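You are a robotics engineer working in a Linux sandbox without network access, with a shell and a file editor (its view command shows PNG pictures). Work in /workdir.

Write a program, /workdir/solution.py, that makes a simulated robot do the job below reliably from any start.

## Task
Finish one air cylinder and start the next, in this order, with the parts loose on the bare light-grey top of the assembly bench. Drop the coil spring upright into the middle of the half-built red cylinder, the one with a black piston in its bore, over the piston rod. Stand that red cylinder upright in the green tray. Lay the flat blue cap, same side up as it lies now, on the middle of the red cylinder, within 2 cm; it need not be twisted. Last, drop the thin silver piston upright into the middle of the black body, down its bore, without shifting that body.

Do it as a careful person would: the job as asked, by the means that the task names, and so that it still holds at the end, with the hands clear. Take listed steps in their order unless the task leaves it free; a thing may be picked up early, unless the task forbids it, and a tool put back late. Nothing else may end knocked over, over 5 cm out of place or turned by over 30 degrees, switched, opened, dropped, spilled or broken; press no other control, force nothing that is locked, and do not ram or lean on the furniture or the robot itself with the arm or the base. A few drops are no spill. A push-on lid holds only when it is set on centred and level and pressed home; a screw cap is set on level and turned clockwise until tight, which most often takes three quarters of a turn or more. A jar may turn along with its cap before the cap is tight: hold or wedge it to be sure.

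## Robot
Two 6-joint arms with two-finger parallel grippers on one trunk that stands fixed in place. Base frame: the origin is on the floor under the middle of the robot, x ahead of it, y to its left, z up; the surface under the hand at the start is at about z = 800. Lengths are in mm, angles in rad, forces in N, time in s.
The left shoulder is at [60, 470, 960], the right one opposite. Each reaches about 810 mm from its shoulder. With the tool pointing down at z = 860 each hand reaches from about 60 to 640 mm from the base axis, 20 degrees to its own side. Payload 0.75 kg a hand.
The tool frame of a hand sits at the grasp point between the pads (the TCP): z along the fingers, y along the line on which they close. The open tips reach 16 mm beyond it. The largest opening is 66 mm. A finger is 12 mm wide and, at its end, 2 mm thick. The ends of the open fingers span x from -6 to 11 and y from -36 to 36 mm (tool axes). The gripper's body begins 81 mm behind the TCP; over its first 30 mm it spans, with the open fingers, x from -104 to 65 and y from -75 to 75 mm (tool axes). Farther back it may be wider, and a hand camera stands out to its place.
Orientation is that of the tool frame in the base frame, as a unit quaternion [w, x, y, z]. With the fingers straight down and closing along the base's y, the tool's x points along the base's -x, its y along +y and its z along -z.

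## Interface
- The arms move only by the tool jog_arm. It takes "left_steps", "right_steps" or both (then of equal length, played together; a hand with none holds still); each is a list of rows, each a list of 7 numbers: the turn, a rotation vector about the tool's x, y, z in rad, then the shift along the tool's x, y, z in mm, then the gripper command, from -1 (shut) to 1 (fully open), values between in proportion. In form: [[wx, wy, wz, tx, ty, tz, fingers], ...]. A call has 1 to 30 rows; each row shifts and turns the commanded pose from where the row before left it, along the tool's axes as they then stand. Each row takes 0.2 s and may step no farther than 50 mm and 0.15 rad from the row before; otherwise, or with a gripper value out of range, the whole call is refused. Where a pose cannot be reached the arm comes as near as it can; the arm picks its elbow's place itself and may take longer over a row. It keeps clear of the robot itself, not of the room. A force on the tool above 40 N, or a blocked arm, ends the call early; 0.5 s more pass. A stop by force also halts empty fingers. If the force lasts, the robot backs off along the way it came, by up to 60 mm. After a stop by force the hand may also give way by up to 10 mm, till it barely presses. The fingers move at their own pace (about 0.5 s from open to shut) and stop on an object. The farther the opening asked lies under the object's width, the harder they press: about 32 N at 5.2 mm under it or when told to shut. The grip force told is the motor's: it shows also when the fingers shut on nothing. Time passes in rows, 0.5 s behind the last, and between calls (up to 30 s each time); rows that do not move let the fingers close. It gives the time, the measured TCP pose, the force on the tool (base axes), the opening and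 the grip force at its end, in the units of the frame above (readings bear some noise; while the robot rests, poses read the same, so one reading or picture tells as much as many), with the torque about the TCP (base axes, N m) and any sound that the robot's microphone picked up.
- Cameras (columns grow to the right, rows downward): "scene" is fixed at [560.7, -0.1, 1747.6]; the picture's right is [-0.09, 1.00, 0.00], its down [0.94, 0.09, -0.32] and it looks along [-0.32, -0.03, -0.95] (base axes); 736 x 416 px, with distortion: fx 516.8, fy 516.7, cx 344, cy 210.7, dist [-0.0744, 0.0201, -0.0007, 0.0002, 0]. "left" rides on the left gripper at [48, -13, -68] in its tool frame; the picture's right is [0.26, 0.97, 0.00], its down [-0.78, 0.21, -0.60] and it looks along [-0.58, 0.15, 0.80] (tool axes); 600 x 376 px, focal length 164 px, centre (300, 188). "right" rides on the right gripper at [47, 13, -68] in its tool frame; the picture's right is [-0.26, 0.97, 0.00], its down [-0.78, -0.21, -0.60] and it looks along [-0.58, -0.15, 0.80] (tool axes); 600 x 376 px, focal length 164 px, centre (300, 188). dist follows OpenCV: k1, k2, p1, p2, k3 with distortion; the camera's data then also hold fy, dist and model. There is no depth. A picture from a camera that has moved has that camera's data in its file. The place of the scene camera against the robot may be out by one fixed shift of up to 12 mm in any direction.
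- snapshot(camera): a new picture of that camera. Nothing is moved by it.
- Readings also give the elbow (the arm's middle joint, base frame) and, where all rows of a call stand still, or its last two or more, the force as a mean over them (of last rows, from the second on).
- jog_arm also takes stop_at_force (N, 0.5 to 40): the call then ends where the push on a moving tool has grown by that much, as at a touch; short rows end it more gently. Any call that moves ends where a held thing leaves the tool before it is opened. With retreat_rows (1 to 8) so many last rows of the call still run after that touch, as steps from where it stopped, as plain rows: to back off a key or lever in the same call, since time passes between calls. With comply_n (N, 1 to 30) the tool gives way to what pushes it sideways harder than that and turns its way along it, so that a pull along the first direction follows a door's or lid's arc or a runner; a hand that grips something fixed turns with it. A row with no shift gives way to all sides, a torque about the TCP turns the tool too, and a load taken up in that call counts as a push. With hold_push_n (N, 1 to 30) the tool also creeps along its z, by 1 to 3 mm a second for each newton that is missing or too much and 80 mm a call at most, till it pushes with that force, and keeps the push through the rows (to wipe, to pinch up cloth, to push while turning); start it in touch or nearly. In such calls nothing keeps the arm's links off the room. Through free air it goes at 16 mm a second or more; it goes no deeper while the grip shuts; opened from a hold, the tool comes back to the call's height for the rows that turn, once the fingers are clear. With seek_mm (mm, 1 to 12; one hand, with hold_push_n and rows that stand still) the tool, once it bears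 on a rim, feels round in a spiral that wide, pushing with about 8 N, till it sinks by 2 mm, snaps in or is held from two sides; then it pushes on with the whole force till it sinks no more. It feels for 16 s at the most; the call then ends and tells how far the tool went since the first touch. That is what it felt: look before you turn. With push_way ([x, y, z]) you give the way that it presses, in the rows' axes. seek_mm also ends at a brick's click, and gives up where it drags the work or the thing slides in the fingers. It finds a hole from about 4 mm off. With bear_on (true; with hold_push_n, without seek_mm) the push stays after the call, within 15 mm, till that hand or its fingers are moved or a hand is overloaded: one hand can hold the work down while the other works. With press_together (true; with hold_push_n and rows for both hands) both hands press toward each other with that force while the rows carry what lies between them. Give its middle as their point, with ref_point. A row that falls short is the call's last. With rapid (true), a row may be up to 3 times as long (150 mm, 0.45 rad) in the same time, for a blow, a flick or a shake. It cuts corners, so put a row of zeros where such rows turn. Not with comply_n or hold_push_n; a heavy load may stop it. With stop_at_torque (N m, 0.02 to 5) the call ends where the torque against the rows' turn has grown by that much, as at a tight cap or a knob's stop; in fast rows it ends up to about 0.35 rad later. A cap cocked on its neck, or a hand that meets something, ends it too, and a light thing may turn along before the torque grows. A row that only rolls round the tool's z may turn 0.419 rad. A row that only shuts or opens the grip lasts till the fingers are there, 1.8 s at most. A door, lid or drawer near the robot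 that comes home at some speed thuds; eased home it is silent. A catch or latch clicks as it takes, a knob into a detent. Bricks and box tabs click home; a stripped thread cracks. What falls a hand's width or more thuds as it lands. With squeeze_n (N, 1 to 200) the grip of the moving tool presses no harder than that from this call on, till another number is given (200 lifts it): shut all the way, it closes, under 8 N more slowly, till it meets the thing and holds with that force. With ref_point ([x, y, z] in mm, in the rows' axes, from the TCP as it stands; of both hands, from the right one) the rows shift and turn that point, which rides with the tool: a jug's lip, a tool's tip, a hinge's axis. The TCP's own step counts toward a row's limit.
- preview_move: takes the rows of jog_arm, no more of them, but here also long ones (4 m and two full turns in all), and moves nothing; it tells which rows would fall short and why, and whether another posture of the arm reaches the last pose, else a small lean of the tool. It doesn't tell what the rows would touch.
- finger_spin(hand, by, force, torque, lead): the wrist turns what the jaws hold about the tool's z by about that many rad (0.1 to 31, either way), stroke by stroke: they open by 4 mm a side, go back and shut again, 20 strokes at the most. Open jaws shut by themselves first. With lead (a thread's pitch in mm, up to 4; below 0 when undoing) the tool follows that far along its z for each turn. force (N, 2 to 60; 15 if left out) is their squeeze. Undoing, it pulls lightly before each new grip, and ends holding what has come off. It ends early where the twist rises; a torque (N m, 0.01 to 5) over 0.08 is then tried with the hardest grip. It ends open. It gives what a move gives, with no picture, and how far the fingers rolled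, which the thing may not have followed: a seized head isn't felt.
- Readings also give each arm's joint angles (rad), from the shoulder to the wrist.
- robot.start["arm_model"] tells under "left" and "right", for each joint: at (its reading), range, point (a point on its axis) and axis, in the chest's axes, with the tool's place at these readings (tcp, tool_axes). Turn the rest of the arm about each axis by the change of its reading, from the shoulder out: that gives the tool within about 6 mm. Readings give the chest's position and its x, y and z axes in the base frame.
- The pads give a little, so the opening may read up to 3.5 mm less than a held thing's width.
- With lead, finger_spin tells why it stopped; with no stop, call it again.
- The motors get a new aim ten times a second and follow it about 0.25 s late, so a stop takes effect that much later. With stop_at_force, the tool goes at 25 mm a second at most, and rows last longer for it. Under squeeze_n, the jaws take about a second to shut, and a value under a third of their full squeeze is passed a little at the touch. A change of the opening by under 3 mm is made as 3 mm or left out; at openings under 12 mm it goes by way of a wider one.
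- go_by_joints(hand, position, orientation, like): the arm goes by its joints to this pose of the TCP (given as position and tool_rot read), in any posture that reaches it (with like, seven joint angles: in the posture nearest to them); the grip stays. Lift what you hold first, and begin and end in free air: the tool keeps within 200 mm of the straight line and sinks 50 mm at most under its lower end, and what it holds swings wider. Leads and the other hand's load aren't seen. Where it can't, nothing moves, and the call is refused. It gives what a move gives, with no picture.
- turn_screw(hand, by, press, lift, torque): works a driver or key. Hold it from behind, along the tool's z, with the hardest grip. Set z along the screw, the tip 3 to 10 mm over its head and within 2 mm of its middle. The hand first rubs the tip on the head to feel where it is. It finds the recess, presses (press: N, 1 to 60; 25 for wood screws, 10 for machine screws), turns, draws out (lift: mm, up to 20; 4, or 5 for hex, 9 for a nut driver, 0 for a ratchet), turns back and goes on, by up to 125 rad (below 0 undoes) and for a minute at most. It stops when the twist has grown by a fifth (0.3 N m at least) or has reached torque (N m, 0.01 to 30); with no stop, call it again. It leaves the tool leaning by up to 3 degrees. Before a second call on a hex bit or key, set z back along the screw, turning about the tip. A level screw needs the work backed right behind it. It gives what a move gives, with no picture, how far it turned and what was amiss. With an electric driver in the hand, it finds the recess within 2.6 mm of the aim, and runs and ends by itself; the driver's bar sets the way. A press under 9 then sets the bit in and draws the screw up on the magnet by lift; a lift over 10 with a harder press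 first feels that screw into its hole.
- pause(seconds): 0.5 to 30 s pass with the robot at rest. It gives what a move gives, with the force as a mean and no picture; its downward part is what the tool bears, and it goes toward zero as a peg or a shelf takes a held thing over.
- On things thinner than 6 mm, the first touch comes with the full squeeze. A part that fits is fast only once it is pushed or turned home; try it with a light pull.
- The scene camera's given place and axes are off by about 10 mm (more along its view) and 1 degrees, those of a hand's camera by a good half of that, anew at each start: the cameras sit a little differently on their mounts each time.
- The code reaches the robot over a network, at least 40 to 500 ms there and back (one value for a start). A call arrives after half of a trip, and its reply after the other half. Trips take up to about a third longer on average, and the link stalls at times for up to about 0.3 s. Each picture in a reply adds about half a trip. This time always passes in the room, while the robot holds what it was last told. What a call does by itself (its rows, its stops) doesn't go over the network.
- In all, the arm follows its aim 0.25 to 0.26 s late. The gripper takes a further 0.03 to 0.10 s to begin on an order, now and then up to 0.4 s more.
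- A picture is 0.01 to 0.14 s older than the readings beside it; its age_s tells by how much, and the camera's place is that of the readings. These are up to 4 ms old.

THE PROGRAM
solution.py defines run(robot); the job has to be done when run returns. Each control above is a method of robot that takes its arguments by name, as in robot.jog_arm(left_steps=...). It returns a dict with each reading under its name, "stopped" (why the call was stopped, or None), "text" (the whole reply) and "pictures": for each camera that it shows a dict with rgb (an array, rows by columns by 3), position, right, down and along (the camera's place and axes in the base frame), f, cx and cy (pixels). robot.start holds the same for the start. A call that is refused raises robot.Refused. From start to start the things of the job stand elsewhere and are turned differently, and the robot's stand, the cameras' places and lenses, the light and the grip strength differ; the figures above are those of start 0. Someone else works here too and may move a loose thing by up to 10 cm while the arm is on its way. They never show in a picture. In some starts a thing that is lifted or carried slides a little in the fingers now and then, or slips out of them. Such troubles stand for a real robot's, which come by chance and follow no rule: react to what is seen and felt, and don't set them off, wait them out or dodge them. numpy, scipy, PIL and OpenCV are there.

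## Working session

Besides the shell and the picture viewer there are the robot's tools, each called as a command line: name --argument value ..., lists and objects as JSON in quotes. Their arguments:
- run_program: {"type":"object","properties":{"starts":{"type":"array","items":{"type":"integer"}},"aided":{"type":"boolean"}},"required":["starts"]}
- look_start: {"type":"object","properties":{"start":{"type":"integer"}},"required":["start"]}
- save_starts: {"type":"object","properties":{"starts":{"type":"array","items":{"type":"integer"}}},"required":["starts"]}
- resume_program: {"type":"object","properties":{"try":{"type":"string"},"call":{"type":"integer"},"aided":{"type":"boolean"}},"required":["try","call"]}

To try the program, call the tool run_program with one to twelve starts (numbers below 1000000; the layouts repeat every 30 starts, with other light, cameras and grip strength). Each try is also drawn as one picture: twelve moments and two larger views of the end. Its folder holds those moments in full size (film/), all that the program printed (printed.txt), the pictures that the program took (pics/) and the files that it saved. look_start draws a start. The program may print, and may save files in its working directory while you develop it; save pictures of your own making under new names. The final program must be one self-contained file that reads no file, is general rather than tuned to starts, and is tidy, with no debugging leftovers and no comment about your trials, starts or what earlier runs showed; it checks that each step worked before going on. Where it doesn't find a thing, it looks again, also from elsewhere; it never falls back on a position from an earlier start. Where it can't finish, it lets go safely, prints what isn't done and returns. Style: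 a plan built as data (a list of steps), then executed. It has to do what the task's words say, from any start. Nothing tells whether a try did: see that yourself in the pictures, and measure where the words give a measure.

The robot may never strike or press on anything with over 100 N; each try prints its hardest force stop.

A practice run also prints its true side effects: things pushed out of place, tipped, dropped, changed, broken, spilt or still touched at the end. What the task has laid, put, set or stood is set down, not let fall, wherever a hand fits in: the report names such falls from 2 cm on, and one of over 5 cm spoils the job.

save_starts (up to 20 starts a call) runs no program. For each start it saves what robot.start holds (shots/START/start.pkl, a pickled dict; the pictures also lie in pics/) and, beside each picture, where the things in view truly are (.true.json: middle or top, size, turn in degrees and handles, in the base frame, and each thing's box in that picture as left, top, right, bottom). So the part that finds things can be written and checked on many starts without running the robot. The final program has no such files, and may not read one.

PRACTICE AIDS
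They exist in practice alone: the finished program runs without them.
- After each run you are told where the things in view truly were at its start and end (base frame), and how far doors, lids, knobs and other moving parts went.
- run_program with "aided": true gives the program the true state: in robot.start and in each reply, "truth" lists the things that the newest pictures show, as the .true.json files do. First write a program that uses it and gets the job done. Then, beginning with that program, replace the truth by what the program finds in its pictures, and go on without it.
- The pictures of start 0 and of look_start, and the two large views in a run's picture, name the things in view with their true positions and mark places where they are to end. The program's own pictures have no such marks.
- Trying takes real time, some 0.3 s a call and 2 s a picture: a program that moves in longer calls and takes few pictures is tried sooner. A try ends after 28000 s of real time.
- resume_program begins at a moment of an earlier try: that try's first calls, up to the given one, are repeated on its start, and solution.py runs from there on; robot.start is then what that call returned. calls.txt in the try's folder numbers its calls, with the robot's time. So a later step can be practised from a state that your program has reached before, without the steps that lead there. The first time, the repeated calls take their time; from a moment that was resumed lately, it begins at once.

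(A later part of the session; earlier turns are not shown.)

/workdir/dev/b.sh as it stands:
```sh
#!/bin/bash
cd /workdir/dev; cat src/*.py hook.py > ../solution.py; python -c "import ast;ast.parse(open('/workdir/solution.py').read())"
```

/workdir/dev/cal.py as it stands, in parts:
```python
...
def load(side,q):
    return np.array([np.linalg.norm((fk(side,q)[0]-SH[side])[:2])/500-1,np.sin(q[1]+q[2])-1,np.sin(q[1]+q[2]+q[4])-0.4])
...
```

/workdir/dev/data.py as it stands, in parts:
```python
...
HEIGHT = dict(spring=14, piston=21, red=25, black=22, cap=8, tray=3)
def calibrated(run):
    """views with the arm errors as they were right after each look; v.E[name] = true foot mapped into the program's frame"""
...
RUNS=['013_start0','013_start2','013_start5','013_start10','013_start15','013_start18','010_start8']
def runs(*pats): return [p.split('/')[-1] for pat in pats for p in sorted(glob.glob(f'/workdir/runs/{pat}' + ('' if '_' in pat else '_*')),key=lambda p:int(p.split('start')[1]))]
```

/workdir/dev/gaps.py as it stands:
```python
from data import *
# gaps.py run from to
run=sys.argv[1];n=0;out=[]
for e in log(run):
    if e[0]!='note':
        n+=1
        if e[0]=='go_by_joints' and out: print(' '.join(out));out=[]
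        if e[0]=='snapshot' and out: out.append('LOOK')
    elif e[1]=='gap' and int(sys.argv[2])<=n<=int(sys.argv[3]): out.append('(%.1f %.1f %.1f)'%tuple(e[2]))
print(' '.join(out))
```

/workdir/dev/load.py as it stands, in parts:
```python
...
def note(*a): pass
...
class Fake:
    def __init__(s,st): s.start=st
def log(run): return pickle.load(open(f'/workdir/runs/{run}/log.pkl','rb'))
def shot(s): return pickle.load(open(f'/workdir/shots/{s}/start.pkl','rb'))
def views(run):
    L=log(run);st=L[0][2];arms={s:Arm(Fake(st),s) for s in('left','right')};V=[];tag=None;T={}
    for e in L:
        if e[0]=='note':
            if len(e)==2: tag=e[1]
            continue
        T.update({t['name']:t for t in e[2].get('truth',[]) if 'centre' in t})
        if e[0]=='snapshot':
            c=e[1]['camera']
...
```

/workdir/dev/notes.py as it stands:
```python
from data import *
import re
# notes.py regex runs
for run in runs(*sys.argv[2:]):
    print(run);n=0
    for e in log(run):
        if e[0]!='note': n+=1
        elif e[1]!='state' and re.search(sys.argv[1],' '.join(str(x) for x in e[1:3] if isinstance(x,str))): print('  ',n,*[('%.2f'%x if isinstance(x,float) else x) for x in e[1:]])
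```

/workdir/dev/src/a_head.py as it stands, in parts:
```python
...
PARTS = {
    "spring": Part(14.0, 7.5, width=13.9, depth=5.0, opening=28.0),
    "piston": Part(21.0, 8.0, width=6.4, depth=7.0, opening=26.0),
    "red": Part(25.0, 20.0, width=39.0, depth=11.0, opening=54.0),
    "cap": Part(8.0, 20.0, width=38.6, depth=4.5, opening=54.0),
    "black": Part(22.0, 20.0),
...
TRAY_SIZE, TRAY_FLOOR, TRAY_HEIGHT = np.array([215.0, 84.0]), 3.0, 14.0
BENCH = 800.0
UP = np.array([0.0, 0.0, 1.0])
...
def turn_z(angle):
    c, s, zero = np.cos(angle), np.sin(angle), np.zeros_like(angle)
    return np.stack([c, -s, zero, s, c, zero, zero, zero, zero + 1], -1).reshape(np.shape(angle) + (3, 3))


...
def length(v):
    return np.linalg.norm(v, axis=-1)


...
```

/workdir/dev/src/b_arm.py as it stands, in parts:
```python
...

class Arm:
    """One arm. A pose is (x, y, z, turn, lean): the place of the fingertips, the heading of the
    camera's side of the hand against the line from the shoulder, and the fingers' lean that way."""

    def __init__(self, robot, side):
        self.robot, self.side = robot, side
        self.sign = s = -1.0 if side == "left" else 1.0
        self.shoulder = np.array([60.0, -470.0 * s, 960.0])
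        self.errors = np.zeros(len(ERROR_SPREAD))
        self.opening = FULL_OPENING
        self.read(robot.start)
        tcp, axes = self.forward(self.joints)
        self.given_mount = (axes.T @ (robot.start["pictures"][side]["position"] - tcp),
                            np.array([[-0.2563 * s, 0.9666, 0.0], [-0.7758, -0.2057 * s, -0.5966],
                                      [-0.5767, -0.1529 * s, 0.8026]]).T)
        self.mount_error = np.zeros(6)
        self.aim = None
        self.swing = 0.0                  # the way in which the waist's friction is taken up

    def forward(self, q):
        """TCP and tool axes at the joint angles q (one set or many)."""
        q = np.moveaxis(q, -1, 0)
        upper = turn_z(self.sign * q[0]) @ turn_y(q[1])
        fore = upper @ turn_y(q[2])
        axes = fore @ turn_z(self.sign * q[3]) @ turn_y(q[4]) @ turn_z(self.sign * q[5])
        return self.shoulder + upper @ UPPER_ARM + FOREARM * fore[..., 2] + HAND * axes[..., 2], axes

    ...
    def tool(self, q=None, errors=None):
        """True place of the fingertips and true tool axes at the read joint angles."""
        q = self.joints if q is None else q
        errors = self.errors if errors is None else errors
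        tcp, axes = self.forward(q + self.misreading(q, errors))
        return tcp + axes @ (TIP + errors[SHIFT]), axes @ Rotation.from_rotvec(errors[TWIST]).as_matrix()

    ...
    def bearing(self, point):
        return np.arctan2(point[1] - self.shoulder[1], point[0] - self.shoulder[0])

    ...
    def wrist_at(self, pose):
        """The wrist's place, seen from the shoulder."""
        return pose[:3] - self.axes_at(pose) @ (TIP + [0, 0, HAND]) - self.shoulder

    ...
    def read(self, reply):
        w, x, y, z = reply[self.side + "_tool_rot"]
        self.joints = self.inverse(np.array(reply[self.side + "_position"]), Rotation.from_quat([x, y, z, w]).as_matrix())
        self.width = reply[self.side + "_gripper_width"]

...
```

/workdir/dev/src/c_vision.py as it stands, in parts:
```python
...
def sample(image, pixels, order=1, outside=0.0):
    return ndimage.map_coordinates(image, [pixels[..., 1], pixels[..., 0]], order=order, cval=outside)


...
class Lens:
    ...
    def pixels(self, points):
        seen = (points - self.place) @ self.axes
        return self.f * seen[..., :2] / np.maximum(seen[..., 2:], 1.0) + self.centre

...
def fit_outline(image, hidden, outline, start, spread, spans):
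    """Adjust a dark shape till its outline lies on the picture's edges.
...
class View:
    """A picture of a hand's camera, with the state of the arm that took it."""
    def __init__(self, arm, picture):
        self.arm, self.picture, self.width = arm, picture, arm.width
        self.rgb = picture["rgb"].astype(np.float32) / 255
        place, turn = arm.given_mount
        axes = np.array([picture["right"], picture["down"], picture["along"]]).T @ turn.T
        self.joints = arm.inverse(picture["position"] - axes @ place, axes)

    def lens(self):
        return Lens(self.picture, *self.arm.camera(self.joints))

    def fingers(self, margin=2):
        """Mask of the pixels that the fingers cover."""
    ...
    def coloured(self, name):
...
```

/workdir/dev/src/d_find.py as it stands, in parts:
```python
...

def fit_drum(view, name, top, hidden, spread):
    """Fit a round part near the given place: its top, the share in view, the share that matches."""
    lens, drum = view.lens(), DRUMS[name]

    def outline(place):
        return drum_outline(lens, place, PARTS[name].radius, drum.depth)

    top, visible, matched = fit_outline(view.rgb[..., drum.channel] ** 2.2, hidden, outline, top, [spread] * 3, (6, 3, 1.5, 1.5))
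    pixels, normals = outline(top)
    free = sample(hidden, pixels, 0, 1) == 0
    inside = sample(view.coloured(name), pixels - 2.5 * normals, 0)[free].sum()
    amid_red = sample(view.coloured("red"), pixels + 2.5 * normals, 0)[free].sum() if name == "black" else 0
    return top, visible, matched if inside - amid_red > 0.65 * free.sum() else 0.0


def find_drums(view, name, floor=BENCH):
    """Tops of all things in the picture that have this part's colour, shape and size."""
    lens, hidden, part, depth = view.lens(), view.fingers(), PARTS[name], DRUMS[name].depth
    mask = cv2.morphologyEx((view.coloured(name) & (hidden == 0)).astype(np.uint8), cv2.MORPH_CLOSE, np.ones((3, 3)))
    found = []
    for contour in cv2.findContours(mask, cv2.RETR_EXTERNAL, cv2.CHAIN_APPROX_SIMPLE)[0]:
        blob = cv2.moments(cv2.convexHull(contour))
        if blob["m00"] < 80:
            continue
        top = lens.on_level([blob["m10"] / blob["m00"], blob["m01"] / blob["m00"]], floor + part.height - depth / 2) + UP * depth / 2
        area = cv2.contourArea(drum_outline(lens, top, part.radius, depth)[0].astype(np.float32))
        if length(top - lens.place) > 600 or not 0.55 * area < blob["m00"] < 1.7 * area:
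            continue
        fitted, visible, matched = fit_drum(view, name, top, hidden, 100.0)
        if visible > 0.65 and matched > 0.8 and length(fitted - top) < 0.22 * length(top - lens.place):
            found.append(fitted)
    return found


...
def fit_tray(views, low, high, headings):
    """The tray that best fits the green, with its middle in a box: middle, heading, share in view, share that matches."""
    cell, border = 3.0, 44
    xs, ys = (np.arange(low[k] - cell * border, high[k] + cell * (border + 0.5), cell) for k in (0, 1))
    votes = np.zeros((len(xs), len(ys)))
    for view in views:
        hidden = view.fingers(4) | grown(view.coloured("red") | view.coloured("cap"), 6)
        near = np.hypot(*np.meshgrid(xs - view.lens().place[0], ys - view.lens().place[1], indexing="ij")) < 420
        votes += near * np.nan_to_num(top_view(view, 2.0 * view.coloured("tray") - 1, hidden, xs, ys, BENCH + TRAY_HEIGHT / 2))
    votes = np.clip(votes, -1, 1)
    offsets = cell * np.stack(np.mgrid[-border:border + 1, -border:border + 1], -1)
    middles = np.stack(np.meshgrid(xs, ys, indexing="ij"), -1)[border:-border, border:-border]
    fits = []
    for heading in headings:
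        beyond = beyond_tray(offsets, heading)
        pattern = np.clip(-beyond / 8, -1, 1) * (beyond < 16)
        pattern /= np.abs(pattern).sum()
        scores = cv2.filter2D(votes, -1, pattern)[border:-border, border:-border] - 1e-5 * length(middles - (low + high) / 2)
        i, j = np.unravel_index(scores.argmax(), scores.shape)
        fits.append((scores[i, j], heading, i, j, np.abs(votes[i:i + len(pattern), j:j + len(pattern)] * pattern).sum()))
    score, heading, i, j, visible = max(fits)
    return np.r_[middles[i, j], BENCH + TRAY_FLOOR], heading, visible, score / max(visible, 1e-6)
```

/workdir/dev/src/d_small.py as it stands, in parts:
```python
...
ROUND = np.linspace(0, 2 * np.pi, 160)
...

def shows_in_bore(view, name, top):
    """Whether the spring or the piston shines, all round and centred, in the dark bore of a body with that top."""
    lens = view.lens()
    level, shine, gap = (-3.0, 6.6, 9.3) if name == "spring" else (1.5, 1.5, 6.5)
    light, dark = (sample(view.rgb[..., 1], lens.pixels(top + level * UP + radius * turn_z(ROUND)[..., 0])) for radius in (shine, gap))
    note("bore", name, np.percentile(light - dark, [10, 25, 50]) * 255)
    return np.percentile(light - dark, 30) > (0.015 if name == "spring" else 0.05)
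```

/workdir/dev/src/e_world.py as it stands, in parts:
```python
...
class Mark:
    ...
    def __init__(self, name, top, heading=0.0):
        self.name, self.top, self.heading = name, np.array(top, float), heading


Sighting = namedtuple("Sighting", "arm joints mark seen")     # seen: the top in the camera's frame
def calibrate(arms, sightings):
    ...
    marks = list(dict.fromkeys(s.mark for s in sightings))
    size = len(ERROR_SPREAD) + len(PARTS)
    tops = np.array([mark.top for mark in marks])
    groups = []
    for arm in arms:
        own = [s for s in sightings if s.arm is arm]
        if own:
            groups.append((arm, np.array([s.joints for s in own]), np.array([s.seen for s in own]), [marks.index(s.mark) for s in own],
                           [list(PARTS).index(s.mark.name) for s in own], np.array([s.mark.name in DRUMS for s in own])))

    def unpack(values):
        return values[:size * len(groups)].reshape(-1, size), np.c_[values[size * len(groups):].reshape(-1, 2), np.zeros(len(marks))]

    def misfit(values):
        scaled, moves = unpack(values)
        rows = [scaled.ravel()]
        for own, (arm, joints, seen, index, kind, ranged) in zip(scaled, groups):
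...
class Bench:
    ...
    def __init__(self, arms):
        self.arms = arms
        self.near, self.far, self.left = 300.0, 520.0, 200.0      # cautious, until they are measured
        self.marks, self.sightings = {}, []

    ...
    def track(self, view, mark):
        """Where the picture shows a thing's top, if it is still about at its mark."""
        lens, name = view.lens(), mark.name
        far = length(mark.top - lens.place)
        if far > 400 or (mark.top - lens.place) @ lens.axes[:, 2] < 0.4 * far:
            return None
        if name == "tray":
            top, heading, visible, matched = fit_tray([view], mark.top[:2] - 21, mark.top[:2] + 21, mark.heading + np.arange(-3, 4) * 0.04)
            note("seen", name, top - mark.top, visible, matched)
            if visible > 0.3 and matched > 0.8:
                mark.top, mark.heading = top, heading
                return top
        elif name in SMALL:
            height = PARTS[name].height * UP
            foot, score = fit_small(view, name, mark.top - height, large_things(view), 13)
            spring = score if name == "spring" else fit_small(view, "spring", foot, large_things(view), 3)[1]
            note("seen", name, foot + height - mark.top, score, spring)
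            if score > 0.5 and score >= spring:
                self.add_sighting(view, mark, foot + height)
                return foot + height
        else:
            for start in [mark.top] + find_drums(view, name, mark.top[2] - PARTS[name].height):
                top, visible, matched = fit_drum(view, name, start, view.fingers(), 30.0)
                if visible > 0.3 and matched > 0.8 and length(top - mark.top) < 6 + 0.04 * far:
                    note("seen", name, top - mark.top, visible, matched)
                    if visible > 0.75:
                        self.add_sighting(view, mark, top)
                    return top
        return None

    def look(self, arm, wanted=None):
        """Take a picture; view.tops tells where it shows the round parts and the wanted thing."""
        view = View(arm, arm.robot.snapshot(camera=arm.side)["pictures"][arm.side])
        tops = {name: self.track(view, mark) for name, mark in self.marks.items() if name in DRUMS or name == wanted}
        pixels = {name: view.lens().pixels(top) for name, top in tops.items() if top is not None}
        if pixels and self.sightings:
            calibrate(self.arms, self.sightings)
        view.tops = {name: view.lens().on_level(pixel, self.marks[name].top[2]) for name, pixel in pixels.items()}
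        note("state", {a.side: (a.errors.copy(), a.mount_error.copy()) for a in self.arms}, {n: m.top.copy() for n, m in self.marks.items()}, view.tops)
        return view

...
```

```bash
cd /workdir/dev; python - <<'EOF'
def sub(p,*pairs):
    s=open(p).read()
    for a,b in zip(pairs[::2],pairs[1::2]):
        assert s.count(a)==1,(p,a,s.count(a))
        s=s.replace(a,b)
    open(p,'w').write(s)
open('ed.py','w').write('''def sub(p,*pairs):
    p='/workdir/dev/src/'+p;s=open(p).read()
    for a,b in zip(pairs[::2],pairs[1::2]):
        assert s.count(a)==1,(p,a,s.count(a))
        s=s.replace(a,b)
    open(p,'w').write(s)
def between(p,a,b,new):
    p='/workdir/dev/src/'+p;s=open(p).read();i=s.index(a);j=s.index(b,i) if b else len(s)
    open(p,'w').write(s[:i]+new+s[j:])
''')
from ed import *
between('d_find.py','Drum = ','def fit_drum','''# depth: of its widest part; tint: the mix of colours in which it is dark on bench and tray; least: the share that must match.
Drum = namedtuple("Drum", "depth tint least")
DRUMS = {"red": Drum(25.0, (-0.5, 1, 0, 0.22), 0.62), "black": Drum(22.0, (0, 1, 0, 0), 0.8), "cap": Drum(3.0, (0, 1, -0.5, 0.15), 0.62)}


''')
sub('d_find.py','''    """Fit a round part near the given place: its top, the share in view, the share that matches."""''','''    """Fit a round part near the given place: its top, and the share of it that is in view (0 if it is not there)."""''',
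'''    top, visible, matched = fit_outline(view.rgb[..., drum.channel] ** 2.2, hidden, outline,''','''    image = np.maximum(view.rgb @ drum.tint[:3] + drum.tint[3], 0.02) ** 1.5
    top, visible, matched = fit_outline(image, hidden, outline,''',
"return top, visible, matched if inside - amid_red > 0.65 * free.sum() else 0.0","return top, visible if matched > drum.least and inside - amid_red > 0.65 * free.sum() else 0.0",
"fitted, visible, matched = fit_drum","fitted, visible = fit_drum","visible > 0.65 and matched > 0.8 and","visible > 0.65 and",
"BENCH + TRAY_HEIGHT / 2))","BENCH + TRAY_HEIGHT - 2))")
sub('e_world.py','''top, visible, matched = fit_drum(view, name, start''','''top, visible = fit_drum(view, name, start''',
"if visible > 0.3 and matched > 0.8 and length","if visible > 0.35 and length",
'''                    note("seen", name, top - mark.top, visible, matched)
                    if visible > 0.75''','''                    note("seen", name, top - mark.top, visible)
                    if visible > 0.75''',
'''np.array(top, float), heading
''','''np.array(top, float), heading
        self.ranged = name in DRUMS and top[2] == BENCH + PARTS[name].height      # its size in a picture tells its distance
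''',"s.mark.name in DRUMS for s in own","s.mark.ranged for s in own")
between('d_small.py','def shows_in_bore',None,'''def shows_in_bore(view, name, top):
    """Whether the spring's coil or the piston's rod shines, all round, in the dark bore of a body with that top."""
    level, radii, least = (-3.0, np.arange(5.2, 9.6, 0.5), 0.035) if name == "spring" else (1.5, np.arange(0.5, 7.0, 0.5), 0.07)
    shine = sample(view.rgb[..., 1], view.lens().pixels(top + level * UP + radii[:, None, None] * turn_z(ROUND)[..., 0]))
    rim = sample(view.coloured("red"), view.lens().pixels(top + 11.7 * turn_z(ROUND)[..., 0]), 0)
    note("bore", name, np.percentile(np.ptp(shine, axis=0), [10, 30, 50]) * 255, rim.mean())
    return np.percentile(np.ptp(shine, axis=0), 30) > least and (name == "piston" or rim.mean() > 0.92)


''')
EOF
./b.sh
cat > s6.py <<'EOF'
from data import *
import load
load.note=lambda *a: print('  ',a[2],'%.2f'%a[3],end='') if a[0]=='bore' else None
for n,d in (('spring','red'),('piston','black')):
  for run in RUNS:
    V=calibrated(run);k=[i for i,v in enumerate(V) if v.tag==n+'0'][0];print(n,run[9:].ljust(2),end='')
    for v in (V[k-1],[v for v in V if v.tag==n+'A'][0]):
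        top,vis=fit_drum(v,d,v.E[d]+HEIGHT[d]*UP,v.fingers(),30);print('',shows_in_bore(v,n,top),end='')
    print()
for run in runs('014'):
    for v in calibrated(run):
        if v.tag in('redA','springA'): top,vis=fit_drum(v,'red',v.E['red']+25*UP,v.fingers(),30);print('',shows_in_bore(v,'spring',top),end='')
    print()
EOF
python s6.py
```

```text
spring 0    [2.59 3.64 4.04] 1.00 False   [17.37 22.5  30.82] 1.00 True
spring 2    [4.7  7.33 9.73] 1.00 False   [ 8.   25.55 46.69] 0.86 False
spring 5    [4.03 6.4  8.32] 1.00 False   [25.68 32.28 40.66] 1.00 True
spring 10   [2.81 3.78 5.54] 1.00 False   [15.31 20.07 24.57] 0.65 False
spring 15   [4.25 5.76 7.38] 1.00 False   [42.46 47.43 50.91] 1.00 True
spring 18   [3.87 4.85 5.81] 1.00 False   [25.06 34.81 42.05] 1.00 True
spring 8    [4.55 6.15 7.71] 1.00 False   [33.85 40.99 48.61] 1.00 True
piston 0    [1.6  2.34 3.75] 0.00 False   [0.9  1.69 4.6 ] 0.00 False
piston 2    [6.41 8.7  9.44] 0.00 False   [68.21 78.3  85.08] 0.00 True
piston 5    [2.74 3.53 4.76] 0.00 False   [3.18 4.38 5.35] 0.00 False
piston 10   [2.68 3.64 4.26] 0.00 False   [63.99 71.54 76.64] 0.00 True
piston 15   [2.65 3.75 4.02] 0.00 False   [85.85 88.15 91.91] 0.00 True
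piston 18   [1.74 2.79 3.48] 0.00 False   [64.56 71.78 79.2 ] 0.00 True
piston 8    [3.13 4.25 4.83] 0.00 False   [69.33 74.25 76.79] 0.00 True
   [26.84 35.71 41.64] 1.00 True   [33.52 35.86 39.68] 1.00 True
   [30.55 47.22 55.5 ] 1.00 True   [32.87 40.41 45.79] 1.00 True
   [31.14 46.8  52.6 ] 1.00 True   [37.84 45.67 50.32] 1.00 True
   [40.37 51.33 55.96] 1.00 True   [43.04 52.71 56.98] 1.00 True
```

run_program --starts '[44,45,46,47,48,49]' --aided true

```text
start 44: the program ran to its end; ended at 331 s after 327 calls; force stops 0; side effects: none; picture: runs/015_start44/film.png
truly, at the start (base frame, mm): coil spring middle [442.0, 207.0, 807.0], turned -70.0 degrees; half-built cylinder middle [475.0, 81.0, 812.0], turned -90.0 degrees; finished tray top [435.0, -102.0, 803.0], turned -97.0 degrees; dispensed cylinder cap middle [301.0, -92.0, 804.0], turned 39.0 degrees; thin piston middle [348.0, 148.0, 810.0], turned -58.0 degrees; narrow-bore cylinder body middle [425.0, 152.0, 811.0], turned -54.0 degrees; finished tray middle [435.0, -102.0, 807.0], turned -97.0 degrees; wide piston middle [475.0, 81.0, 813.0], turned -105.0 degrees; right signal plug middle [707.0, -88.0, 851.0], turned -90.0 degrees; left plug front thumb screw middle [684.0, 267.0, 860.0], turned to 0.0 degrees (shut 0.0, open 270.0); right signal cable middle [741.0, -61.0, 862.0]; gauge lever middle [657.0, -373.0, 940.0], turned to -0.0 degrees (shut 0.0, open 55.0); left signal plug middle [707.0, 267.0, 851.0], turned -90.0 degrees
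truly, at the end (base frame, mm): half-built cylinder middle [444.0, -53.0, 816.0], turned -107.0 degrees; finished tray top [435.0, -102.0, 803.0], turned -97.0 degrees; dispensed cylinder cap middle [447.0, -53.0, 833.0], turned 29.0 degrees; thin piston middle [427.0, 151.0, 813.0], turned -62.0 degrees; narrow-bore cylinder body middle [427.0, 151.0, 811.0], turned -57.0 degrees; gauge lever middle [657.0, -373.0, 940.0], turned to -0.0 degrees (shut 0.0, open 55.0)
truly, parts that move: left plug front thumb screw turns from 0 (shut) to 270 (open) degrees: 0 at the start, 0 to 0 on the way, 0 at the end; gauge lever turns from 0 (shut) to 55 (open) degrees: -0 at the start, -0 to -0 on the way, -0 at the end; right plug front thumb screw turns from 0 (shut) to 270 (open) degrees: 0 at the start, 0 to 0 on the way, 0 at the end; gauge zero key slides from 0 (shut) to 3 (open) mm: -0 at the start, -0 to -0 on the way, -0 at the end; gauge foot slides from 0 (shut) to 58 (open) mm: -0 at the start, -0 to -0 on the way, -0 at the end; leak tester guard turns from 0 (shut) to 100 (open) degrees: 0 at the start, 0 to 0 on the way, 0 at the end; right plug rear thumb screw turns from 0 (shut) to 270 (open) degrees: 0 at the start, 0 to 0 on the way, 0 at the end
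Trying again to drop the thin piston into the black body: the black part was not at its place.
calls 328 pics 58 cpu 18

start 45: the program ran to its end; ended at 260 s after 216 calls; force stops 0; side effects: none; picture: runs/015_start45/film.png
truly, at the start (base frame, mm): coil spring middle [530.0, -303.0, 807.0], turned -127.0 degrees; half-built cylinder middle [475.0, -262.0, 812.0], turned -90.0 degrees; finished tray top [579.0, -483.0, 803.0], turned 68.0 degrees; dispensed cylinder cap middle [305.0, -319.0, 804.0], turned -2.0 degrees; thin piston middle [463.0, -171.0, 810.0], turned -52.0 degrees; narrow-bore cylinder body middle [548.0, 27.0, 811.0], turned 157.0 degrees; wide piston middle [475.0, -262.0, 813.0], turned -105.0 degrees; finished tray middle [579.0, -483.0, 807.0], turned 68.0 degrees; gauge lever middle [657.0, -372.0, 940.0], turned to -0.0 degrees (shut 0.0, open 55.0); gauge foot middle [708.0, -407.0, 848.0], slid to -0.0 (shut 0.0, open 58.0); leak tester guard middle [716.0, -530.0, 867.0], turned to 0.0 degrees (shut 0.0, open 100.0); test key middle [706.0, -590.0, 845.0], slid to -0.0 (shut 0.0, open 3.0); right signal plug middle [707.0, -88.0, 851.0], turned -90.0 degrees
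truly, at the end (base frame, mm): coil spring middle [568.0, -527.0, 819.0], turned -143.0 degrees; half-built cylinder middle [568.0, -528.0, 816.0], turned -114.0 degrees; finished tray top [579.0, -483.0, 803.0], turned 68.0 degrees; dispensed cylinder cap middle [573.0, -534.0, 833.0], turned -41.0 degrees; thin piston middle [463.0, -171.0, 810.0], turned -52.0 degrees; narrow-bore cylinder body middle [548.0, 27.0, 811.0], turned 157.0 degrees; finished tray middle [579.0, -483.0, 807.0], turned 68.0 degrees; gauge lever middle [657.0, -372.0, 940.0], turned to -0.0 degrees (shut 0.0, open 55.0); gauge foot middle [708.0, -407.0, 848.0], slid to -0.0 (shut 0.0, open 58.0); leak tester guard middle [716.0, -530.0, 867.0], turned to 0.0 degrees (shut 0.0, open 100.0); hold-down pad middle [718.0, -530.0, 868.0], slid to -0.0 (shut 0.0, open 4.0); test key middle [706.0, -590.0, 845.0], slid to -0.0 (shut 0.0, open 3.0); cap feed key middle [855.0, -490.0, 865.0], slid to -0.0 (shut 0.0, open 3.0); spring feed key middle [855.0, -528.0, 865.0], slid to -0.0 (shut 0.0, open 3.0); right plug front thumb screw middle [684.0, -88.0, 860.0], turned to 0.0 degrees (shut 0.0, open 270.0); right signal plug middle [707.0, -88.0, 851.0], turned -90.0 degrees
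truly, parts that move: gauge lever turns from 0 (shut) to 55 (open) degrees: -0 at the start, -0 to -0 on the way, -0 at the end; gauge foot slides from 0 (shut) to 58 (open) mm: -0 at the start, -0 to -0 on the way, -0 at the end; leak tester guard turns from 0 (shut) to 100 (open) degrees: 0 at the start, 0 to 0 on the way, 0 at the end; test key slides from 0 (shut) to 3 (open) mm: -0 at the start, -0 to -0 on the way, -0 at the end; left plug front thumb screw turns from 0 (shut) to 270 (open) degrees: 0 at the start, 0 to 0 on the way, 0 at the end; right plug front thumb screw turns from 0 (shut) to 270 (open) degrees: 0 at the start, 0 to 0 on the way, 0 at the end; right plug rear thumb screw turns from 0 (shut) to 270 (open) degrees: 0 at the start, 0 to 0 on the way, 0 at the end; cap feed key slides from 0 (shut) to 3 (open) mm: -0 at the start, -0 to -0 on the way, -0 at the end
Trying again to lay the blue cap on the red cylinder: the cap part does not sit as it should.
Trying again to lay the blue cap on the red cylinder: the cap part was not at its place.
Trying again to lay the blue cap on the red cylinder: no hand gets at the cap part.
Trying again to lay the blue cap on the red cylinder: no hand gets at the cap part.
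Trying again to lay the blue cap on the red cylinder: no hand gets at the cap part.
Trying again to lay the blue cap on the red cylinder: no hand gets at the cap part.
Trying again to lay the blue cap on the red cylinder: no hand gets at the cap part.
Trying again to lay the blue cap on the red cylinder: no hand gets at the cap part.
Traceback (most recent call last):
  File "solution.py", line 1103, in run
    _run(_Rec(robot))
    ~~~~^^^^^^^^^^^^^
  File "solution.py", line 1079, in run
    job.carry_out(step)
    ~~~~~~~~~~~~~^^^^^^
  File "solution.py", line 1072, in carry_out
    raise Trouble("too many attempts")
<run_path>.Trouble: too many attempts

calls 217 pics 47 cpu 16

start 46: the program ran to its end; ended at 319 s after 306 calls; force stops 0; side effects: none; picture: runs/015_start46/film.png
truly, at the start (base frame, mm): coil spring middle [482.0, 122.0, 807.0], turned -77.0 degrees; half-built cylinder middle [525.0, 60.0, 812.0], turned -90.0 degrees; finished tray top [516.0, -176.0, 803.0], turned 180.0 degrees; dispensed cylinder cap middle [422.0, -62.0, 804.0], turned -27.0 degrees; thin piston middle [399.0, 37.0, 810.0], turned 18.0 degrees; narrow-bore cylinder body middle [511.0, 254.0, 811.0], turned 160.0 degrees; finished tray middle [516.0, -176.0, 807.0], turned 180.0 degrees; wide piston middle [525.0, 60.0, 813.0], turned -105.0 degrees; right plug front thumb screw middle [734.0, -88.0, 860.0], turned to 0.0 degrees (shut 0.0, open 270.0)
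truly, at the end (base frame, mm): half-built cylinder middle [518.0, -173.0, 816.0], turned -112.0 degrees; finished tray top [516.0, -176.0, 803.0], turned 180.0 degrees; dispensed cylinder cap middle [519.0, -170.0, 833.0], turned -42.0 degrees; thin piston middle [510.0, 253.0, 813.0], turned 44.0 degrees; narrow-bore cylinder body middle [510.0, 253.0, 811.0], turned 160.0 degrees; finished tray middle [516.0, -176.0, 807.0], turned 180.0 degrees
truly, parts that move: right plug front thumb screw turns from 0 (shut) to 270 (open) degrees: 0 at the start, 0 to 0 on the way, 0 at the end; left plug front thumb screw turns from 0 (shut) to 270 (open) degrees: 0 at the start, 0 to 0 on the way, 0 at the end; left plug rear thumb screw turns from 0 (shut) to 270 (open) degrees: 0 at the start, 0 to 0 on the way, 0 at the end; gauge lever turns from 0 (shut) to 55 (open) degrees: -0 at the start, -0 to -0 on the way, -0 at the end; gauge foot slides from 0 (shut) to 58 (open) mm: -0 at the start, -0 to -0 on the way, -0 at the end; leak tester guard turns from 0 (shut) to 100 (open) degrees: 0 at the start, 0 to 0 on the way, 0 at the end; right plug rear thumb screw turns from 0 (shut) to 270 (open) degrees: 0 at the start, 0 to 0 on the way, 0 at the end; spring shuttle slides from 0 (shut) to 76 (open) mm: 0 at the start, 0 to 0 on the way, 0 at the end
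calls 307 pics 56 cpu 16

start 47: the program ran to its end; ended at 395 s after 360 calls; force stops 0; side effects: none; picture: runs/015_start47/film.png
truly, at the start (base frame, mm): half-built cylinder middle [344.0, -23.0, 812.0], turned -90.0 degrees; finished tray top [345.0, -271.0, 803.0], turned -76.0 degrees; dispensed cylinder cap middle [400.0, -50.0, 804.0], turned -98.0 degrees; thin piston middle [361.0, 80.0, 810.0], turned -51.0 degrees; narrow-bore cylinder body middle [445.0, 248.0, 811.0], turned -110.0 degrees; wide piston middle [344.0, -23.0, 813.0], turned -105.0 degrees; finished tray middle [345.0, -271.0, 807.0], turned -76.0 degrees
truly, at the end (base frame, mm): half-built cylinder middle [348.0, -274.0, 816.0], turned -110.0 degrees; finished tray top [346.0, -270.0, 803.0], turned -75.0 degrees; dispensed cylinder cap middle [348.0, -274.0, 830.0], turned -105.0 degrees; thin piston middle [445.0, 249.0, 813.0], turned -29.0 degrees; narrow-bore cylinder body middle [445.0, 249.0, 811.0], turned -110.0 degrees; finished tray middle [346.0, -270.0, 807.0], turned -75.0 degrees; gauge lever middle [657.0, -322.0, 940.0], turned to -0.0 degrees (shut 0.0, open 55.0)
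truly, parts that move: gauge lever turns from 0 (shut) to 55 (open) degrees: -0 at the start, -0 to -0 on the way, -0 at the end; right plug front thumb screw turns from 0 (shut) to 270 (open) degrees: 0 at the start, 0 to 0 on the way, 0 at the end; right plug rear thumb screw turns from 0 (shut) to 270 (open) degrees: 0 at the start, 0 to 0 on the way, 0 at the end; gauge foot slides from 0 (shut) to 58 (open) mm: -0 at the start, -0 to -0 on the way, -0 at the end; leak tester guard turns from 0 (shut) to 100 (open) degrees: 0 at the start, 0 to 0 on the way, 0 at the end; test key slides from 0 (shut) to 3 (open) mm: -0 at the start, -0 to -0 on the way, -0 at the end; spring shuttle slides from 0 (shut) to 76 (open) mm: 0 at the start, 0 to 0 on the way, 0 at the end
Trying again to stand the red cylinder in the green tray: the right arm stopped: out of reach.
Trying again to stand the red cylinder in the green tray: the red part is not in the fingers.
calls 361 pics 63 cpu 19

start 48: the program ran to its end; ended at 456 s after 306 calls; force stops 0; side effects: none; picture: runs/015_start48/film.png
truly, at the start (base frame, mm): coil spring middle [590.0, 257.0, 807.0], turned -42.0 degrees; half-built cylinder middle [525.0, 86.0, 812.0], turned -90.0 degrees; finished tray top [497.0, -189.0, 803.0], turned 135.0 degrees; dispensed cylinder cap middle [397.0, -41.0, 804.0], turned -103.0 degrees; thin piston middle [434.0, 97.0, 810.0], turned -33.0 degrees; narrow-bore cylinder body middle [508.0, 194.0, 811.0], turned 139.0 degrees; finished tray middle [497.0, -189.0, 807.0], turned 135.0 degrees; wide piston middle [525.0, 86.0, 813.0], turned -105.0 degrees; gauge lever middle [707.0, -322.0, 940.0], turned to -0.0 degrees (shut 0.0,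 open 55.0)
truly, at the end (base frame, mm): half-built cylinder middle [505.0, -185.0, 816.0], turned -110.0 degrees; finished tray top [497.0, -189.0, 803.0], turned 135.0 degrees; dispensed cylinder cap middle [505.0, -185.0, 830.0], turned -126.0 degrees; thin piston middle [508.0, 187.0, 813.0], turned -10.0 degrees; narrow-bore cylinder body middle [509.0, 187.0, 811.0], turned 140.0 degrees; finished tray middle [497.0, -189.0, 807.0], turned 135.0 degrees
truly, parts that move: gauge lever turns from 0 (shut) to 55 (open) degrees: -0 at the start, -0 to -0 on the way, -0 at the end; left plug front thumb screw turns from 0 (shut) to 270 (open) degrees: 0 at the start, 0 to 0 on the way, 0 at the end; left plug rear thumb screw turns from 0 (shut) to 270 (open) degrees: 0 at the start, 0 to 0 on the way, 0 at the end; right plug front thumb screw turns from 0 (shut) to 270 (open) degrees: 0 at the start, 0 to 0 on the way, 0 at the end; right plug rear thumb screw turns from 0 (shut) to 270 (open) degrees: 0 at the start, 0 to 0 on the way, 0 at the end; gauge foot slides from 0 (shut) to 58 (open) mm: -0 at the start, -0 to -0 on the way, -0 at the end
calls 307 pics 54 cpu 14

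start 49: the program ran to its end; ended at 318 s after 278 calls; force stops 0; side effects: none; picture: runs/015_start49/film.png
truly, at the start (base frame, mm): coil spring middle [511.0, -42.0, 807.0], turned 68.0 degrees; half-built cylinder middle [475.0, -88.0, 812.0], turned -90.0 degrees; finished tray top [565.0, -413.0, 803.0], turned -91.0 degrees; dispensed cylinder cap middle [357.0, -79.0, 804.0], turned -166.0 degrees; thin piston middle [265.0, 12.0, 810.0], turned -25.0 degrees; narrow-bore cylinder body middle [363.0, 103.0, 811.0], turned -90.0 degrees; wide piston middle [475.0, -88.0, 813.0], turned -105.0 degrees; gauge lever middle [657.0, -323.0, 940.0], turned to -0.0 degrees (shut 0.0, open 55.0); finished tray middle [565.0, -413.0, 807.0], turned -91.0 degrees; workpiece pallet middle [755.0, 548.0, 954.0], turned -90.0 degrees; gauge zero key middle [710.0, -367.0, 961.0], slid to -0.0 (shut 0.0, open 3.0); gauge foot middle [708.0, -357.0, 848.0], slid to -0.0 (shut 0.0, open 58.0)
truly, at the end (base frame, mm): half-built cylinder middle [567.0, -387.0, 816.0], turned -117.0 degrees; finished tray top [565.0, -413.0, 803.0], turned -91.0 degrees; dispensed cylinder cap middle [567.0, -387.0, 830.0], turned 167.0 degrees; thin piston middle [365.0, 102.0, 813.0], turned -32.0 degrees; narrow-bore cylinder body middle [365.0, 101.0, 811.0], turned -91.0 degrees; finished tray middle [565.0, -413.0, 807.0], turned -91.0 degrees; gauge lever middle [657.0, -323.0, 940.0], turned to -0.0 degrees (shut 0.0, open 55.0)
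truly, parts that move: gauge lever turns from 0 (shut) to 55 (open) degrees: -0 at the start, -0 to -0 on the way, -0 at the end; gauge zero key slides from 0 (shut) to 3 (open) mm: -0 at the start, -0 to -0 on the way, -0 at the end; gauge foot slides from 0 (shut) to 58 (open) mm: -0 at the start, -0 to -0 on the way, -0 at the end; right plug front thumb screw turns from 0 (shut) to 270 (open) degrees: 0 at the start, 0 to 0 on the way, 0 at the end; right plug rear thumb screw turns from 0 (shut) to 270 (open) degrees: 0 at the start, 0 to 0 on the way, 0 at the end; leak tester guard turns from 0 (shut) to 100 (open) degrees: 0 at the start, 0 to 0 on the way, 0 at the end; test key slides from 0 (shut) to 3 (open) mm: -0 at the start, -0 to -0 on the way, -0 at the end; left plug front thumb screw turns from 0 (shut) to 270 (open) degrees: 0 at the start, 0 to 0 on the way, 0 at the end
calls 279 pics 52 cpu 16
```

```bash
cd /workdir/dev; cat > an.py <<'EOF'
from data import *
# an.py parts runs : per look while holding: true part-minus-target (outward, across, z foot-top), tilt | estimate
TG=dict(spring='red',red='tray',cap='red',piston='black')
for run in runs(*sys.argv[2:]):
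    V=calibrated(run);L=log(run);k=-1;ld=None;row=[]
    for e in L:
        if e[0]=='snapshot':
            k+=1;v=V[k]
            if ld and v.tag[:-1]==ld[0] and v.tag[-1] in '6789A' and ld[0] in sys.argv[1]:
                n=ld[0];t=TG[n];tip,ax=v.arm.tool(v.joints);R=turn_z(v.arm.bearing(tip))
                base=v.tops.get(t,base) if v.tag[-1]!='6' else v.tops.get(t,v.marks.get(t))
                tr=(v.E[n]-v.E[t]-HEIGHT[t]*UP)@R;es=(tip+ax@ld[1]-base)@R
                row.append('%s %.0f,%.0f,%.0f t%d'%(v.tag[-1],*tr,v.full[n]['tilt'])+('/%.1f,%.1f,%.1f'%tuple(es) if v.tag[-1]!='A' else ' moved %.0f'%length((v.T[t]-T0)[:2])))
                if v.tag[-1]=='6': T0=v.T[t]
                if v.tag[-1]=='A': print(run[9:],n,v.arm.side[0],'%.2f'%ld[3],' | '.join(row));row=[];ld=None
        elif e[:2]==('note','load'): ld=e[2]
EOF
python an.py cap 015; python an.py piston 015; python gaps.py 015_start48 255 400;python gaps.py 015_start45 185 400
```

```text
44 cap r 0.35 6 -42,14,17 t0/-43.6,13.6,18.6 | 7 -0,-3,7 t0/-0.9,-2.4,8.8 | 8 -0,-1,2 t0/-1.4,-1.8,3.1 | 9 1,-3,-1 t1/2.2,-2.0,0.5 | A 2,-2,-1 t1 moved 4
45 cap r 0.35 6 -42,13,15 t1/-45.3,13.6,15.6 | 7 0,-1,7 t1/-2.5,-0.4,8.5 | 8 1,-1,2 t1/-1.8,-0.7,2.9 | 9 3,-1,-1 t1/1.5,-0.5,-0.0 | A 6,-5,-1 t2 moved 2
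46 cap r 0.35 6 -41,16,12 t0/-38.8,14.7,13.8 | 7 1,1,8 t0/3.1,0.3,10.0 | 8 1,2,2 t0/3.8,0.5,3.8 | 9 2,1,0 t1/7.1,-0.0,1.0 | A 2,2,-1 t1 moved 2
47 cap r 0.35 6 -41,12,14 t0/-43.6,13.2,14.7 | 7 -2,-1,3 t0/-3.3,-0.9,8.9 | 8 -1,-1,-4 t3/-2.6,-1.0,1.8 | 9 0,0,-4 t0/-1.6,-0.8,-1.2 | A 0,0,-4 t0 moved 3
48 cap r 0.35 6 -41,14,12 t0/-40.0,13.9,14.6 | 7 1,0,6 t0/2.2,-0.6,9.1 | 8 1,0,1 t0/2.5,-0.9,3.5 | 9 3,1,-1 t1/5.4,-0.7,2.0 | A 0,0,-4 t0 moved 4
49 cap r 0.45 6 -44,18,17 t0/-43.5,17.2,15.8 | 7 -1,3,8 t1/-0.8,2.3,7.6 | 8 -0,3,4 t1/0.2,2.7,2.9 | 9 0,2,-1 t1/1.0,1.4,-1.7 | A 0,0,-4 t0 moved 1
44 piston l 0.35 6 -42,-15,22 t0/-43.7,-15.4,21.1 | 6 -42,-15,22 t0/-43.8,-15.8,21.1 | 7 -1,-1,9 t0/-2.1,-0.6,7.8 | 8 -1,-1,3 t0/-2.0,-0.7,2.3 | 7 -1,1,9 t0/-1.9,0.2,7.8 | 8 -1,0,3 t0/-2.2,-0.3,2.6 | 7 -1,-1,9 t0/-1.7,-1.2,8.2 | 8 0,0,3 t0/-1.2,-0.5,1.7 | 9 1,-1,0 t4/-0.5,-1.0,-2.3 | A 0,0,-19 t0 moved 2
46 piston l 0.35 6 -40,-18,18 t0/-41.0,-17.4,18.6 | 7 1,-2,9 t1/1.1,-1.9,9.2 | 8 -0,-1,2 t0/-0.1,-1.5,2.6 | 7 1,-2,9 t0/0.9,-1.3,9.5 | 8 0,-1,2 t0/0.2,-1.0,2.6 | 9 -1,-0,-9 t0/-0.4,-0.6,-8.6 | A 0,0,-19 t0 moved 1
47 piston l 0.35 6 -42,-14,18 t0/-43.6,-14.9,18.6 | 7 0,1,9 t0/-1.1,0.5,9.4 | 8 -0,1,2 t0/-2.4,0.4,2.8 | 7 0,0,8 t0/-1.6,0.0,8.7 | 8 -0,1,2 t0/-2.3,0.4,2.2 | 9 0,0,-9 t0/-1.8,-0.3,-8.4 | A 0,0,-19 t0 moved 1
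48 piston l 0.35 6 -42,-18,20 t0/-41.9,-17.6,20.2 | 7 1,-1,7 t0/0.2,-1.5,9.0 | 8 1,-1,0 t0/0.5,-1.1,2.7 | 7 0,-2,6 t0/-0.1,-1.8,8.1 | 8 0,-2,1 t0/-0.4,-2.0,3.0 | 7 1,-2,6 t0/1.0,-1.5,8.7 | 8 1,-1,0 t0/0.2,-1.4,2.8 | 9 1,-2,0 t2/0.9,-1.4,1.4 | A -1,-1,-19 t0 moved 7
49 piston l 0.35 6 -40,-12,20 t0/-40.9,-12.0,20.7 | 7 1,1,8 t1/0.1,0.3,9.2 | 8 1,0,1 t1/0.7,0.5,2.8 | 9 2,1,-2 t5/1.2,0.4,0.4 | A -1,1,-19 t0 moved 3
(-0.4 -0.1 -1.2) (-0.2 -0.2 -0.0) LOOK
(-0.1 -0.1 -2.6) (0.0 -0.2 -2.4) (0.1 -0.1 -2.2) (-0.0 -0.3 -2.0) (-0.4 -0.2 -1.8) (-0.2 0.1 -1.5) (-0.6 0.1 -1.2) (0.6 -0.1 0.5) LOOK (0.7 0.1 -5.5) (0.4 0.1 -5.0) (0.4 0.2 -3.9) (0.2 0.3 -2.7) (0.4 0.3 -2.2) (0.5 0.6 -0.5) (0.7 0.6 -0.1) LOOK
(0.2 0.4 -4.4) (0.4 0.2 -4.1) (0.1 0.3 -3.9) (0.2 -0.0 -3.6) (0.4 -0.0 -2.5) (0.0 0.1 -1.5) (-0.7 0.1 -1.4) (-0.6 0.1 0.2) LOOK (-0.5 0.0 -5.8) (-0.6 -0.1 -5.1) (-0.4 -0.4 -4.2) (0.3 -0.7 -2.6) (0.0 -0.5 -2.3) (0.4 -0.6 -0.6) (0.4 -0.4 -0.2) LOOK (0.4 -0.5 -11.2) (0.3 -0.1 -10.1) (-0.1 -0.1 -10.0) (-0.7 0.0 -10.0) (-1.0 0.1 -9.9) (-1.2 0.2 -9.8) (-1.6 0.3 -9.9) (-2.1 0.4 -9.8) (-2.6 0.4 -9.7) (-3.0 0.3 -9.6) LOOK LOOK
(0.7 -0.1 -6.2) (0.7 -0.0 -5.8) (0.2 -0.1 -4.3) (0.2 0.0 -3.1) (0.1 -0.0 -2.1) (-0.1 0.1 -0.6) (-0.0 0.1 -0.2) LOOK (-0.0 0.1 -6.2) (-0.2 0.3 -5.1) (-0.2 0.3 -4.9) (-0.8 0.4 -4.9) (-1.6 0.3 -3.8) (-1.8 0.2 -3.6) (-2.4 -0.1 -3.8) (-2.7 -0.3 -3.5) (-2.8 -0.3 -3.5) (-2.8 -0.0 -3.3) (-3.1 -0.0 -3.2) LOOK LOOK LOOK
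```

```bash
cd /workdir/dev; cat > j1.py <<'EOF'
from data import *
for run in runs('015_start48','015_start46'):
    L=log(run);st=L[0][2];arms={s:Arm(Fake(st),s) for s in('left','right')};D={'left':[],'right':[]}
    for e in L:
        if e[0]=='snapshot':
            a=arms[e[1]['camera']];v=View(a,e[2]['pictures'][a.side]);t0,R0=a.tool();t1,R1=a.tool(v.joints)
            D[a.side].append(np.r_[(t1-t0)@R0,np.degrees(Rotation.from_matrix(R0.T@R1).as_rotvec())]);last=v
        elif e[0]!='note' and 'left_position' in e[2]:
            for a in arms.values(): a.read(e[2])
    for s in D: print(run,s,np.median(D[s],0),np.std(D[s],0),arms[s].given_mount[0])
print({k:v for k,v in last.picture.items() if k!='rgb'})
EOF
python j1.py; python notes.py 'gate|end|load|mount|seen black' 015_start48 | tail -22
```

```text
015_start48 left [-0.01  1.69 -0.02 -0.04 -0.01  0.04] [0.29 0.19 0.25 0.06 0.07 0.04] [ 47.44 -13.5  -67.  ]
015_start48 right [ 2.57  0.4   0.81 -0.02 -0.04 -0.  ] [0.47 0.5  0.34 0.04 0.05 0.05] [ 46.29  12.7  -68.65]
015_start46 left [ 0.34  1.46  0.07  0.03 -0.11  0.1 ] [0.26 0.19 0.15 0.05 0.05 0.04] [ 47.24 -13.43 -66.76]
015_start46 right [ 3.38 -1.14  0.79  0.08 -0.07  0.07] [0.37 0.48 0.38 0.06 0.05 0.05] [ 45.95  13.31 -68.77]
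{'position': array([529.4, 258.4, 958.3]), 'right': array([ 0.1 , -0.99,  0.06]), 'down': array([-0.95, -0.08,  0.3 ]), 'along': array([-0.29, -0.08, -0.95]), 'f': 163.7, 'cx': 300.0, 'cy': 188.0, 'age_s': 0.046}
   173 load ('cap', array([-0.9 ,  0.  ,  1.93]), array([ 0.34, -0.  , -0.94]), np.float64(0.3500000000000001))
   194 gate [ 0.21  0.24 -0.3 ]
   203 end [-2.3  -1.69 -4.67]
   213 seen black [ 0.74  0.63 -0.77] 0.60
   217 seen black [ 0.42  0.54 -0.29] 1.00
   224 seen black [ 0.24  0.65 -0.46] 0.65
   234 load ('piston', array([-3.33, -0.  , 11.46]), array([ 0.34,  0.  , -0.94]), np.float64(0.3500000000000001))
   235 seen black [ 0.19  0.39 -0.07] 0.49
   237 seen black [ 0.21  0.58 -0.56] 1.00
   239 seen black [ 0.1  -0.19 -0.64] 1.00
   250 seen black [-0.03  0.   -1.11] 0.51
   257 seen black [-0.3  -0.12 -0.67] 0.50
   257 gate [-0.58 -0.26 -0.01]
   267 seen black [-0.09 -0.02 -0.9 ] 0.53
   274 seen black [-0.13 -0.01 -1.02] 0.53
   274 gate [ 0.88  0.15 -0.1 ]
   284 seen black [-0.05 -0.12 -0.79] 0.50
   291 seen black [-0.16 -0.16 -0.62] 0.53
   291 gate [ 0.06 -0.62 -0.2 ]
   300 end [-2.42  1.89 -9.6 ]
   301 seen black [ 1.89 -2.02 -1.52] 0.50
   305 seen black [ 0.68 -6.52 -0.78] 1.00
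```

```bash
cd /workdir/dev; python - <<'EOF'
from ed import *
between('b_arm.py','        self.read(robot.start)','        self.mount_error =','''        self.read(robot.pause(seconds=1.0))
        (tcp, axes), picture = self.forward(self.joints), self.snapshot()
        self.given_mount = axes.T @ (picture["position"] - tcp), axes.T @ picture_axes(picture)
''')
sub('b_arm.py','''    def forward(self, q):''','''    def snapshot(self):
        return self.robot.snapshot(camera=self.side)["pictures"][self.side]

    def forward(self, q):''','''class Arm:''','''def picture_axes(picture):
    left, _, right = np.linalg.svd(np.array([picture["right"], picture["down"], picture["along"]]).T)
    return left @ right


class Arm:''')
sub('c_vision.py','''np.array([picture["right"], picture["down"], picture["along"]]).T @ turn.T''','picture_axes(picture) @ turn.T')
sub('e_world.py','''arm.robot.snapshot(camera=arm.side)["pictures"][arm.side]''','arm.snapshot()')
s=open('load.py').read()
s=s.replace('''    def __init__(s,st): s.start=st
def log(run): return pickle.load(open(f'/workdir/runs/{run}/log.pkl','rb'))''','''    def __init__(s,st): s.start=st
    def pause(s,**k): return s.start
    def snapshot(s,**k): return s.start
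import functools
@functools.lru_cache(2)
def log(run):
    L=pickle.load(open(f'/workdir/runs/{run}/log.pkl','rb'))
    if L[1][0]=='pause':
        st=dict(L[3][2]);st['pictures']={**L[2][2]['pictures'],**L[4][2]['pictures']};st['truth']=L[0][2].get('truth',[])
        L=[('start',{},st)]+[('pause',{},st)]*4+L[5:]
    return L''')
open('load.py','w').write(s)
EOF
cat > calls.py <<'EOF'
from data import *
L=[e for e in log(sys.argv[1]) if e[0]!='note'];arms={s:Arm(Fake(L[0][2]),s) for s in('left','right')};t=0
for n,e in enumerate(L):
    if 'left_position' not in e[2]: continue
    for a in arms.values(): a.read(e[2])
    s=e[1].get('hand') or ('left' if 'left_steps' in e[1] else 'right');a=arms[s];odd=e[2].get('stopped') or 'out of reach' in e[2].get('text','') or e[2]['clock']-t>12
    if odd or len(sys.argv)>2 and int(sys.argv[2])<=n<=int(sys.argv[3]): print(n,e[0],s,len(e[1].get(s+'_steps',[])),'dt %.1f'%(e[2]['clock']-t),a.pose,'w',a.width,'F',e[2][s+'_force'],'W %.0f'%length(a.wrist_at(a.pose)),(str(a.joints)+e[2]['text'][:330]) if odd else '')
    t=e[2]['clock']
EOF
python calls.py 015_start47; python notes.py 'load|pick|seat|end' 015_start47; python calls.py 015_start48 | cut -c1-130
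```

```text
150 jog_arm right 1 dt 2.1 [ 341.28 -267.68  818.04    0.29    0.41] w 47.8 F [1.0, 2.9, 2.0] W 268 [ 0.7   0.07  2.43 -0.46  0.27 -2.36]clock: 188.1
left_position: [255.3, 423.1, 1076.9]
left_tool_rot: [-0.032, 0.983, 0.15, 0.103]
left_force: [-1.6, 0.0, -1.8]
left_mean force: [-1.23, -0.42, -1.34]
left_moment: [-0.03, -0.12, 0.01]
left_gripper_width: 65.6
left_finger_force: 0.1
left_joint angles: [0.398, -0.628, 0.0, 2.086, -0.164, 1.539, -2.449]
left_elbow: [-
015_start47
   31 pick spring left 0.30 0.40
   56 load ('spring', array([-1.86,  0.  ,  6.59]), array([ 0.38, -0.  , -0.92]), np.float64(0.40000000000000013))
   59 seat (np.float64(0.05920000000000011), 'red', array([0., 0., 0.]), np.float64(0.30000000000000004))
   88 end [-0.87 -0.57  0.44]
   93 pick red right 0.30 0.35
   118 load ('red', array([-3.6 ,  0.  , 13.95]), array([ 0.33,  0.  , -0.94]), np.float64(0.3500000000000001))
   121 seat (np.float64(0.0232), 'tray', array([-0.,  0.,  0.]), np.float64(0.30000000000000004))
   149 end [-2.67 -1.83 -3.11]
   158 pick red right 0.30 0.35
   183 load ('red', array([-3.97,  0.  , 12.74]), array([ 0.35, -0.  , -0.94]), np.float64(0.3500000000000001))
   186 seat (np.float64(0.0232), 'tray', array([-0.,  0.,  0.]), np.float64(0.30000000000000004))
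   208 end [-2.35 -1.16 -4.69]
   213 pick cap right 0.30 0.35
   233 load ('cap', array([-3.02,  0.  ,  2.91]), array([ 0.34, -0.  , -0.94]), np.float64(0.3500000000000001))
   236 seat (np.float64(0.0232), 'red', array([0., 0., 0.]), np.float64(0.30000000000000004))
   269 end [-1.09 -0.65 -2.59]
   274 pick piston left 0.30 0.35
   300 load ('piston', array([-4.28,  0.  , 12.92]), array([ 0.34, -0.  , -0.94]), np.float64(0.3500000000000001))
   303 seat (np.float64(0.0232), 'black', array([0., 0., 0.]), np.float64(0.30000000000000004))
   354 end [0.25 0.3  0.49]
```

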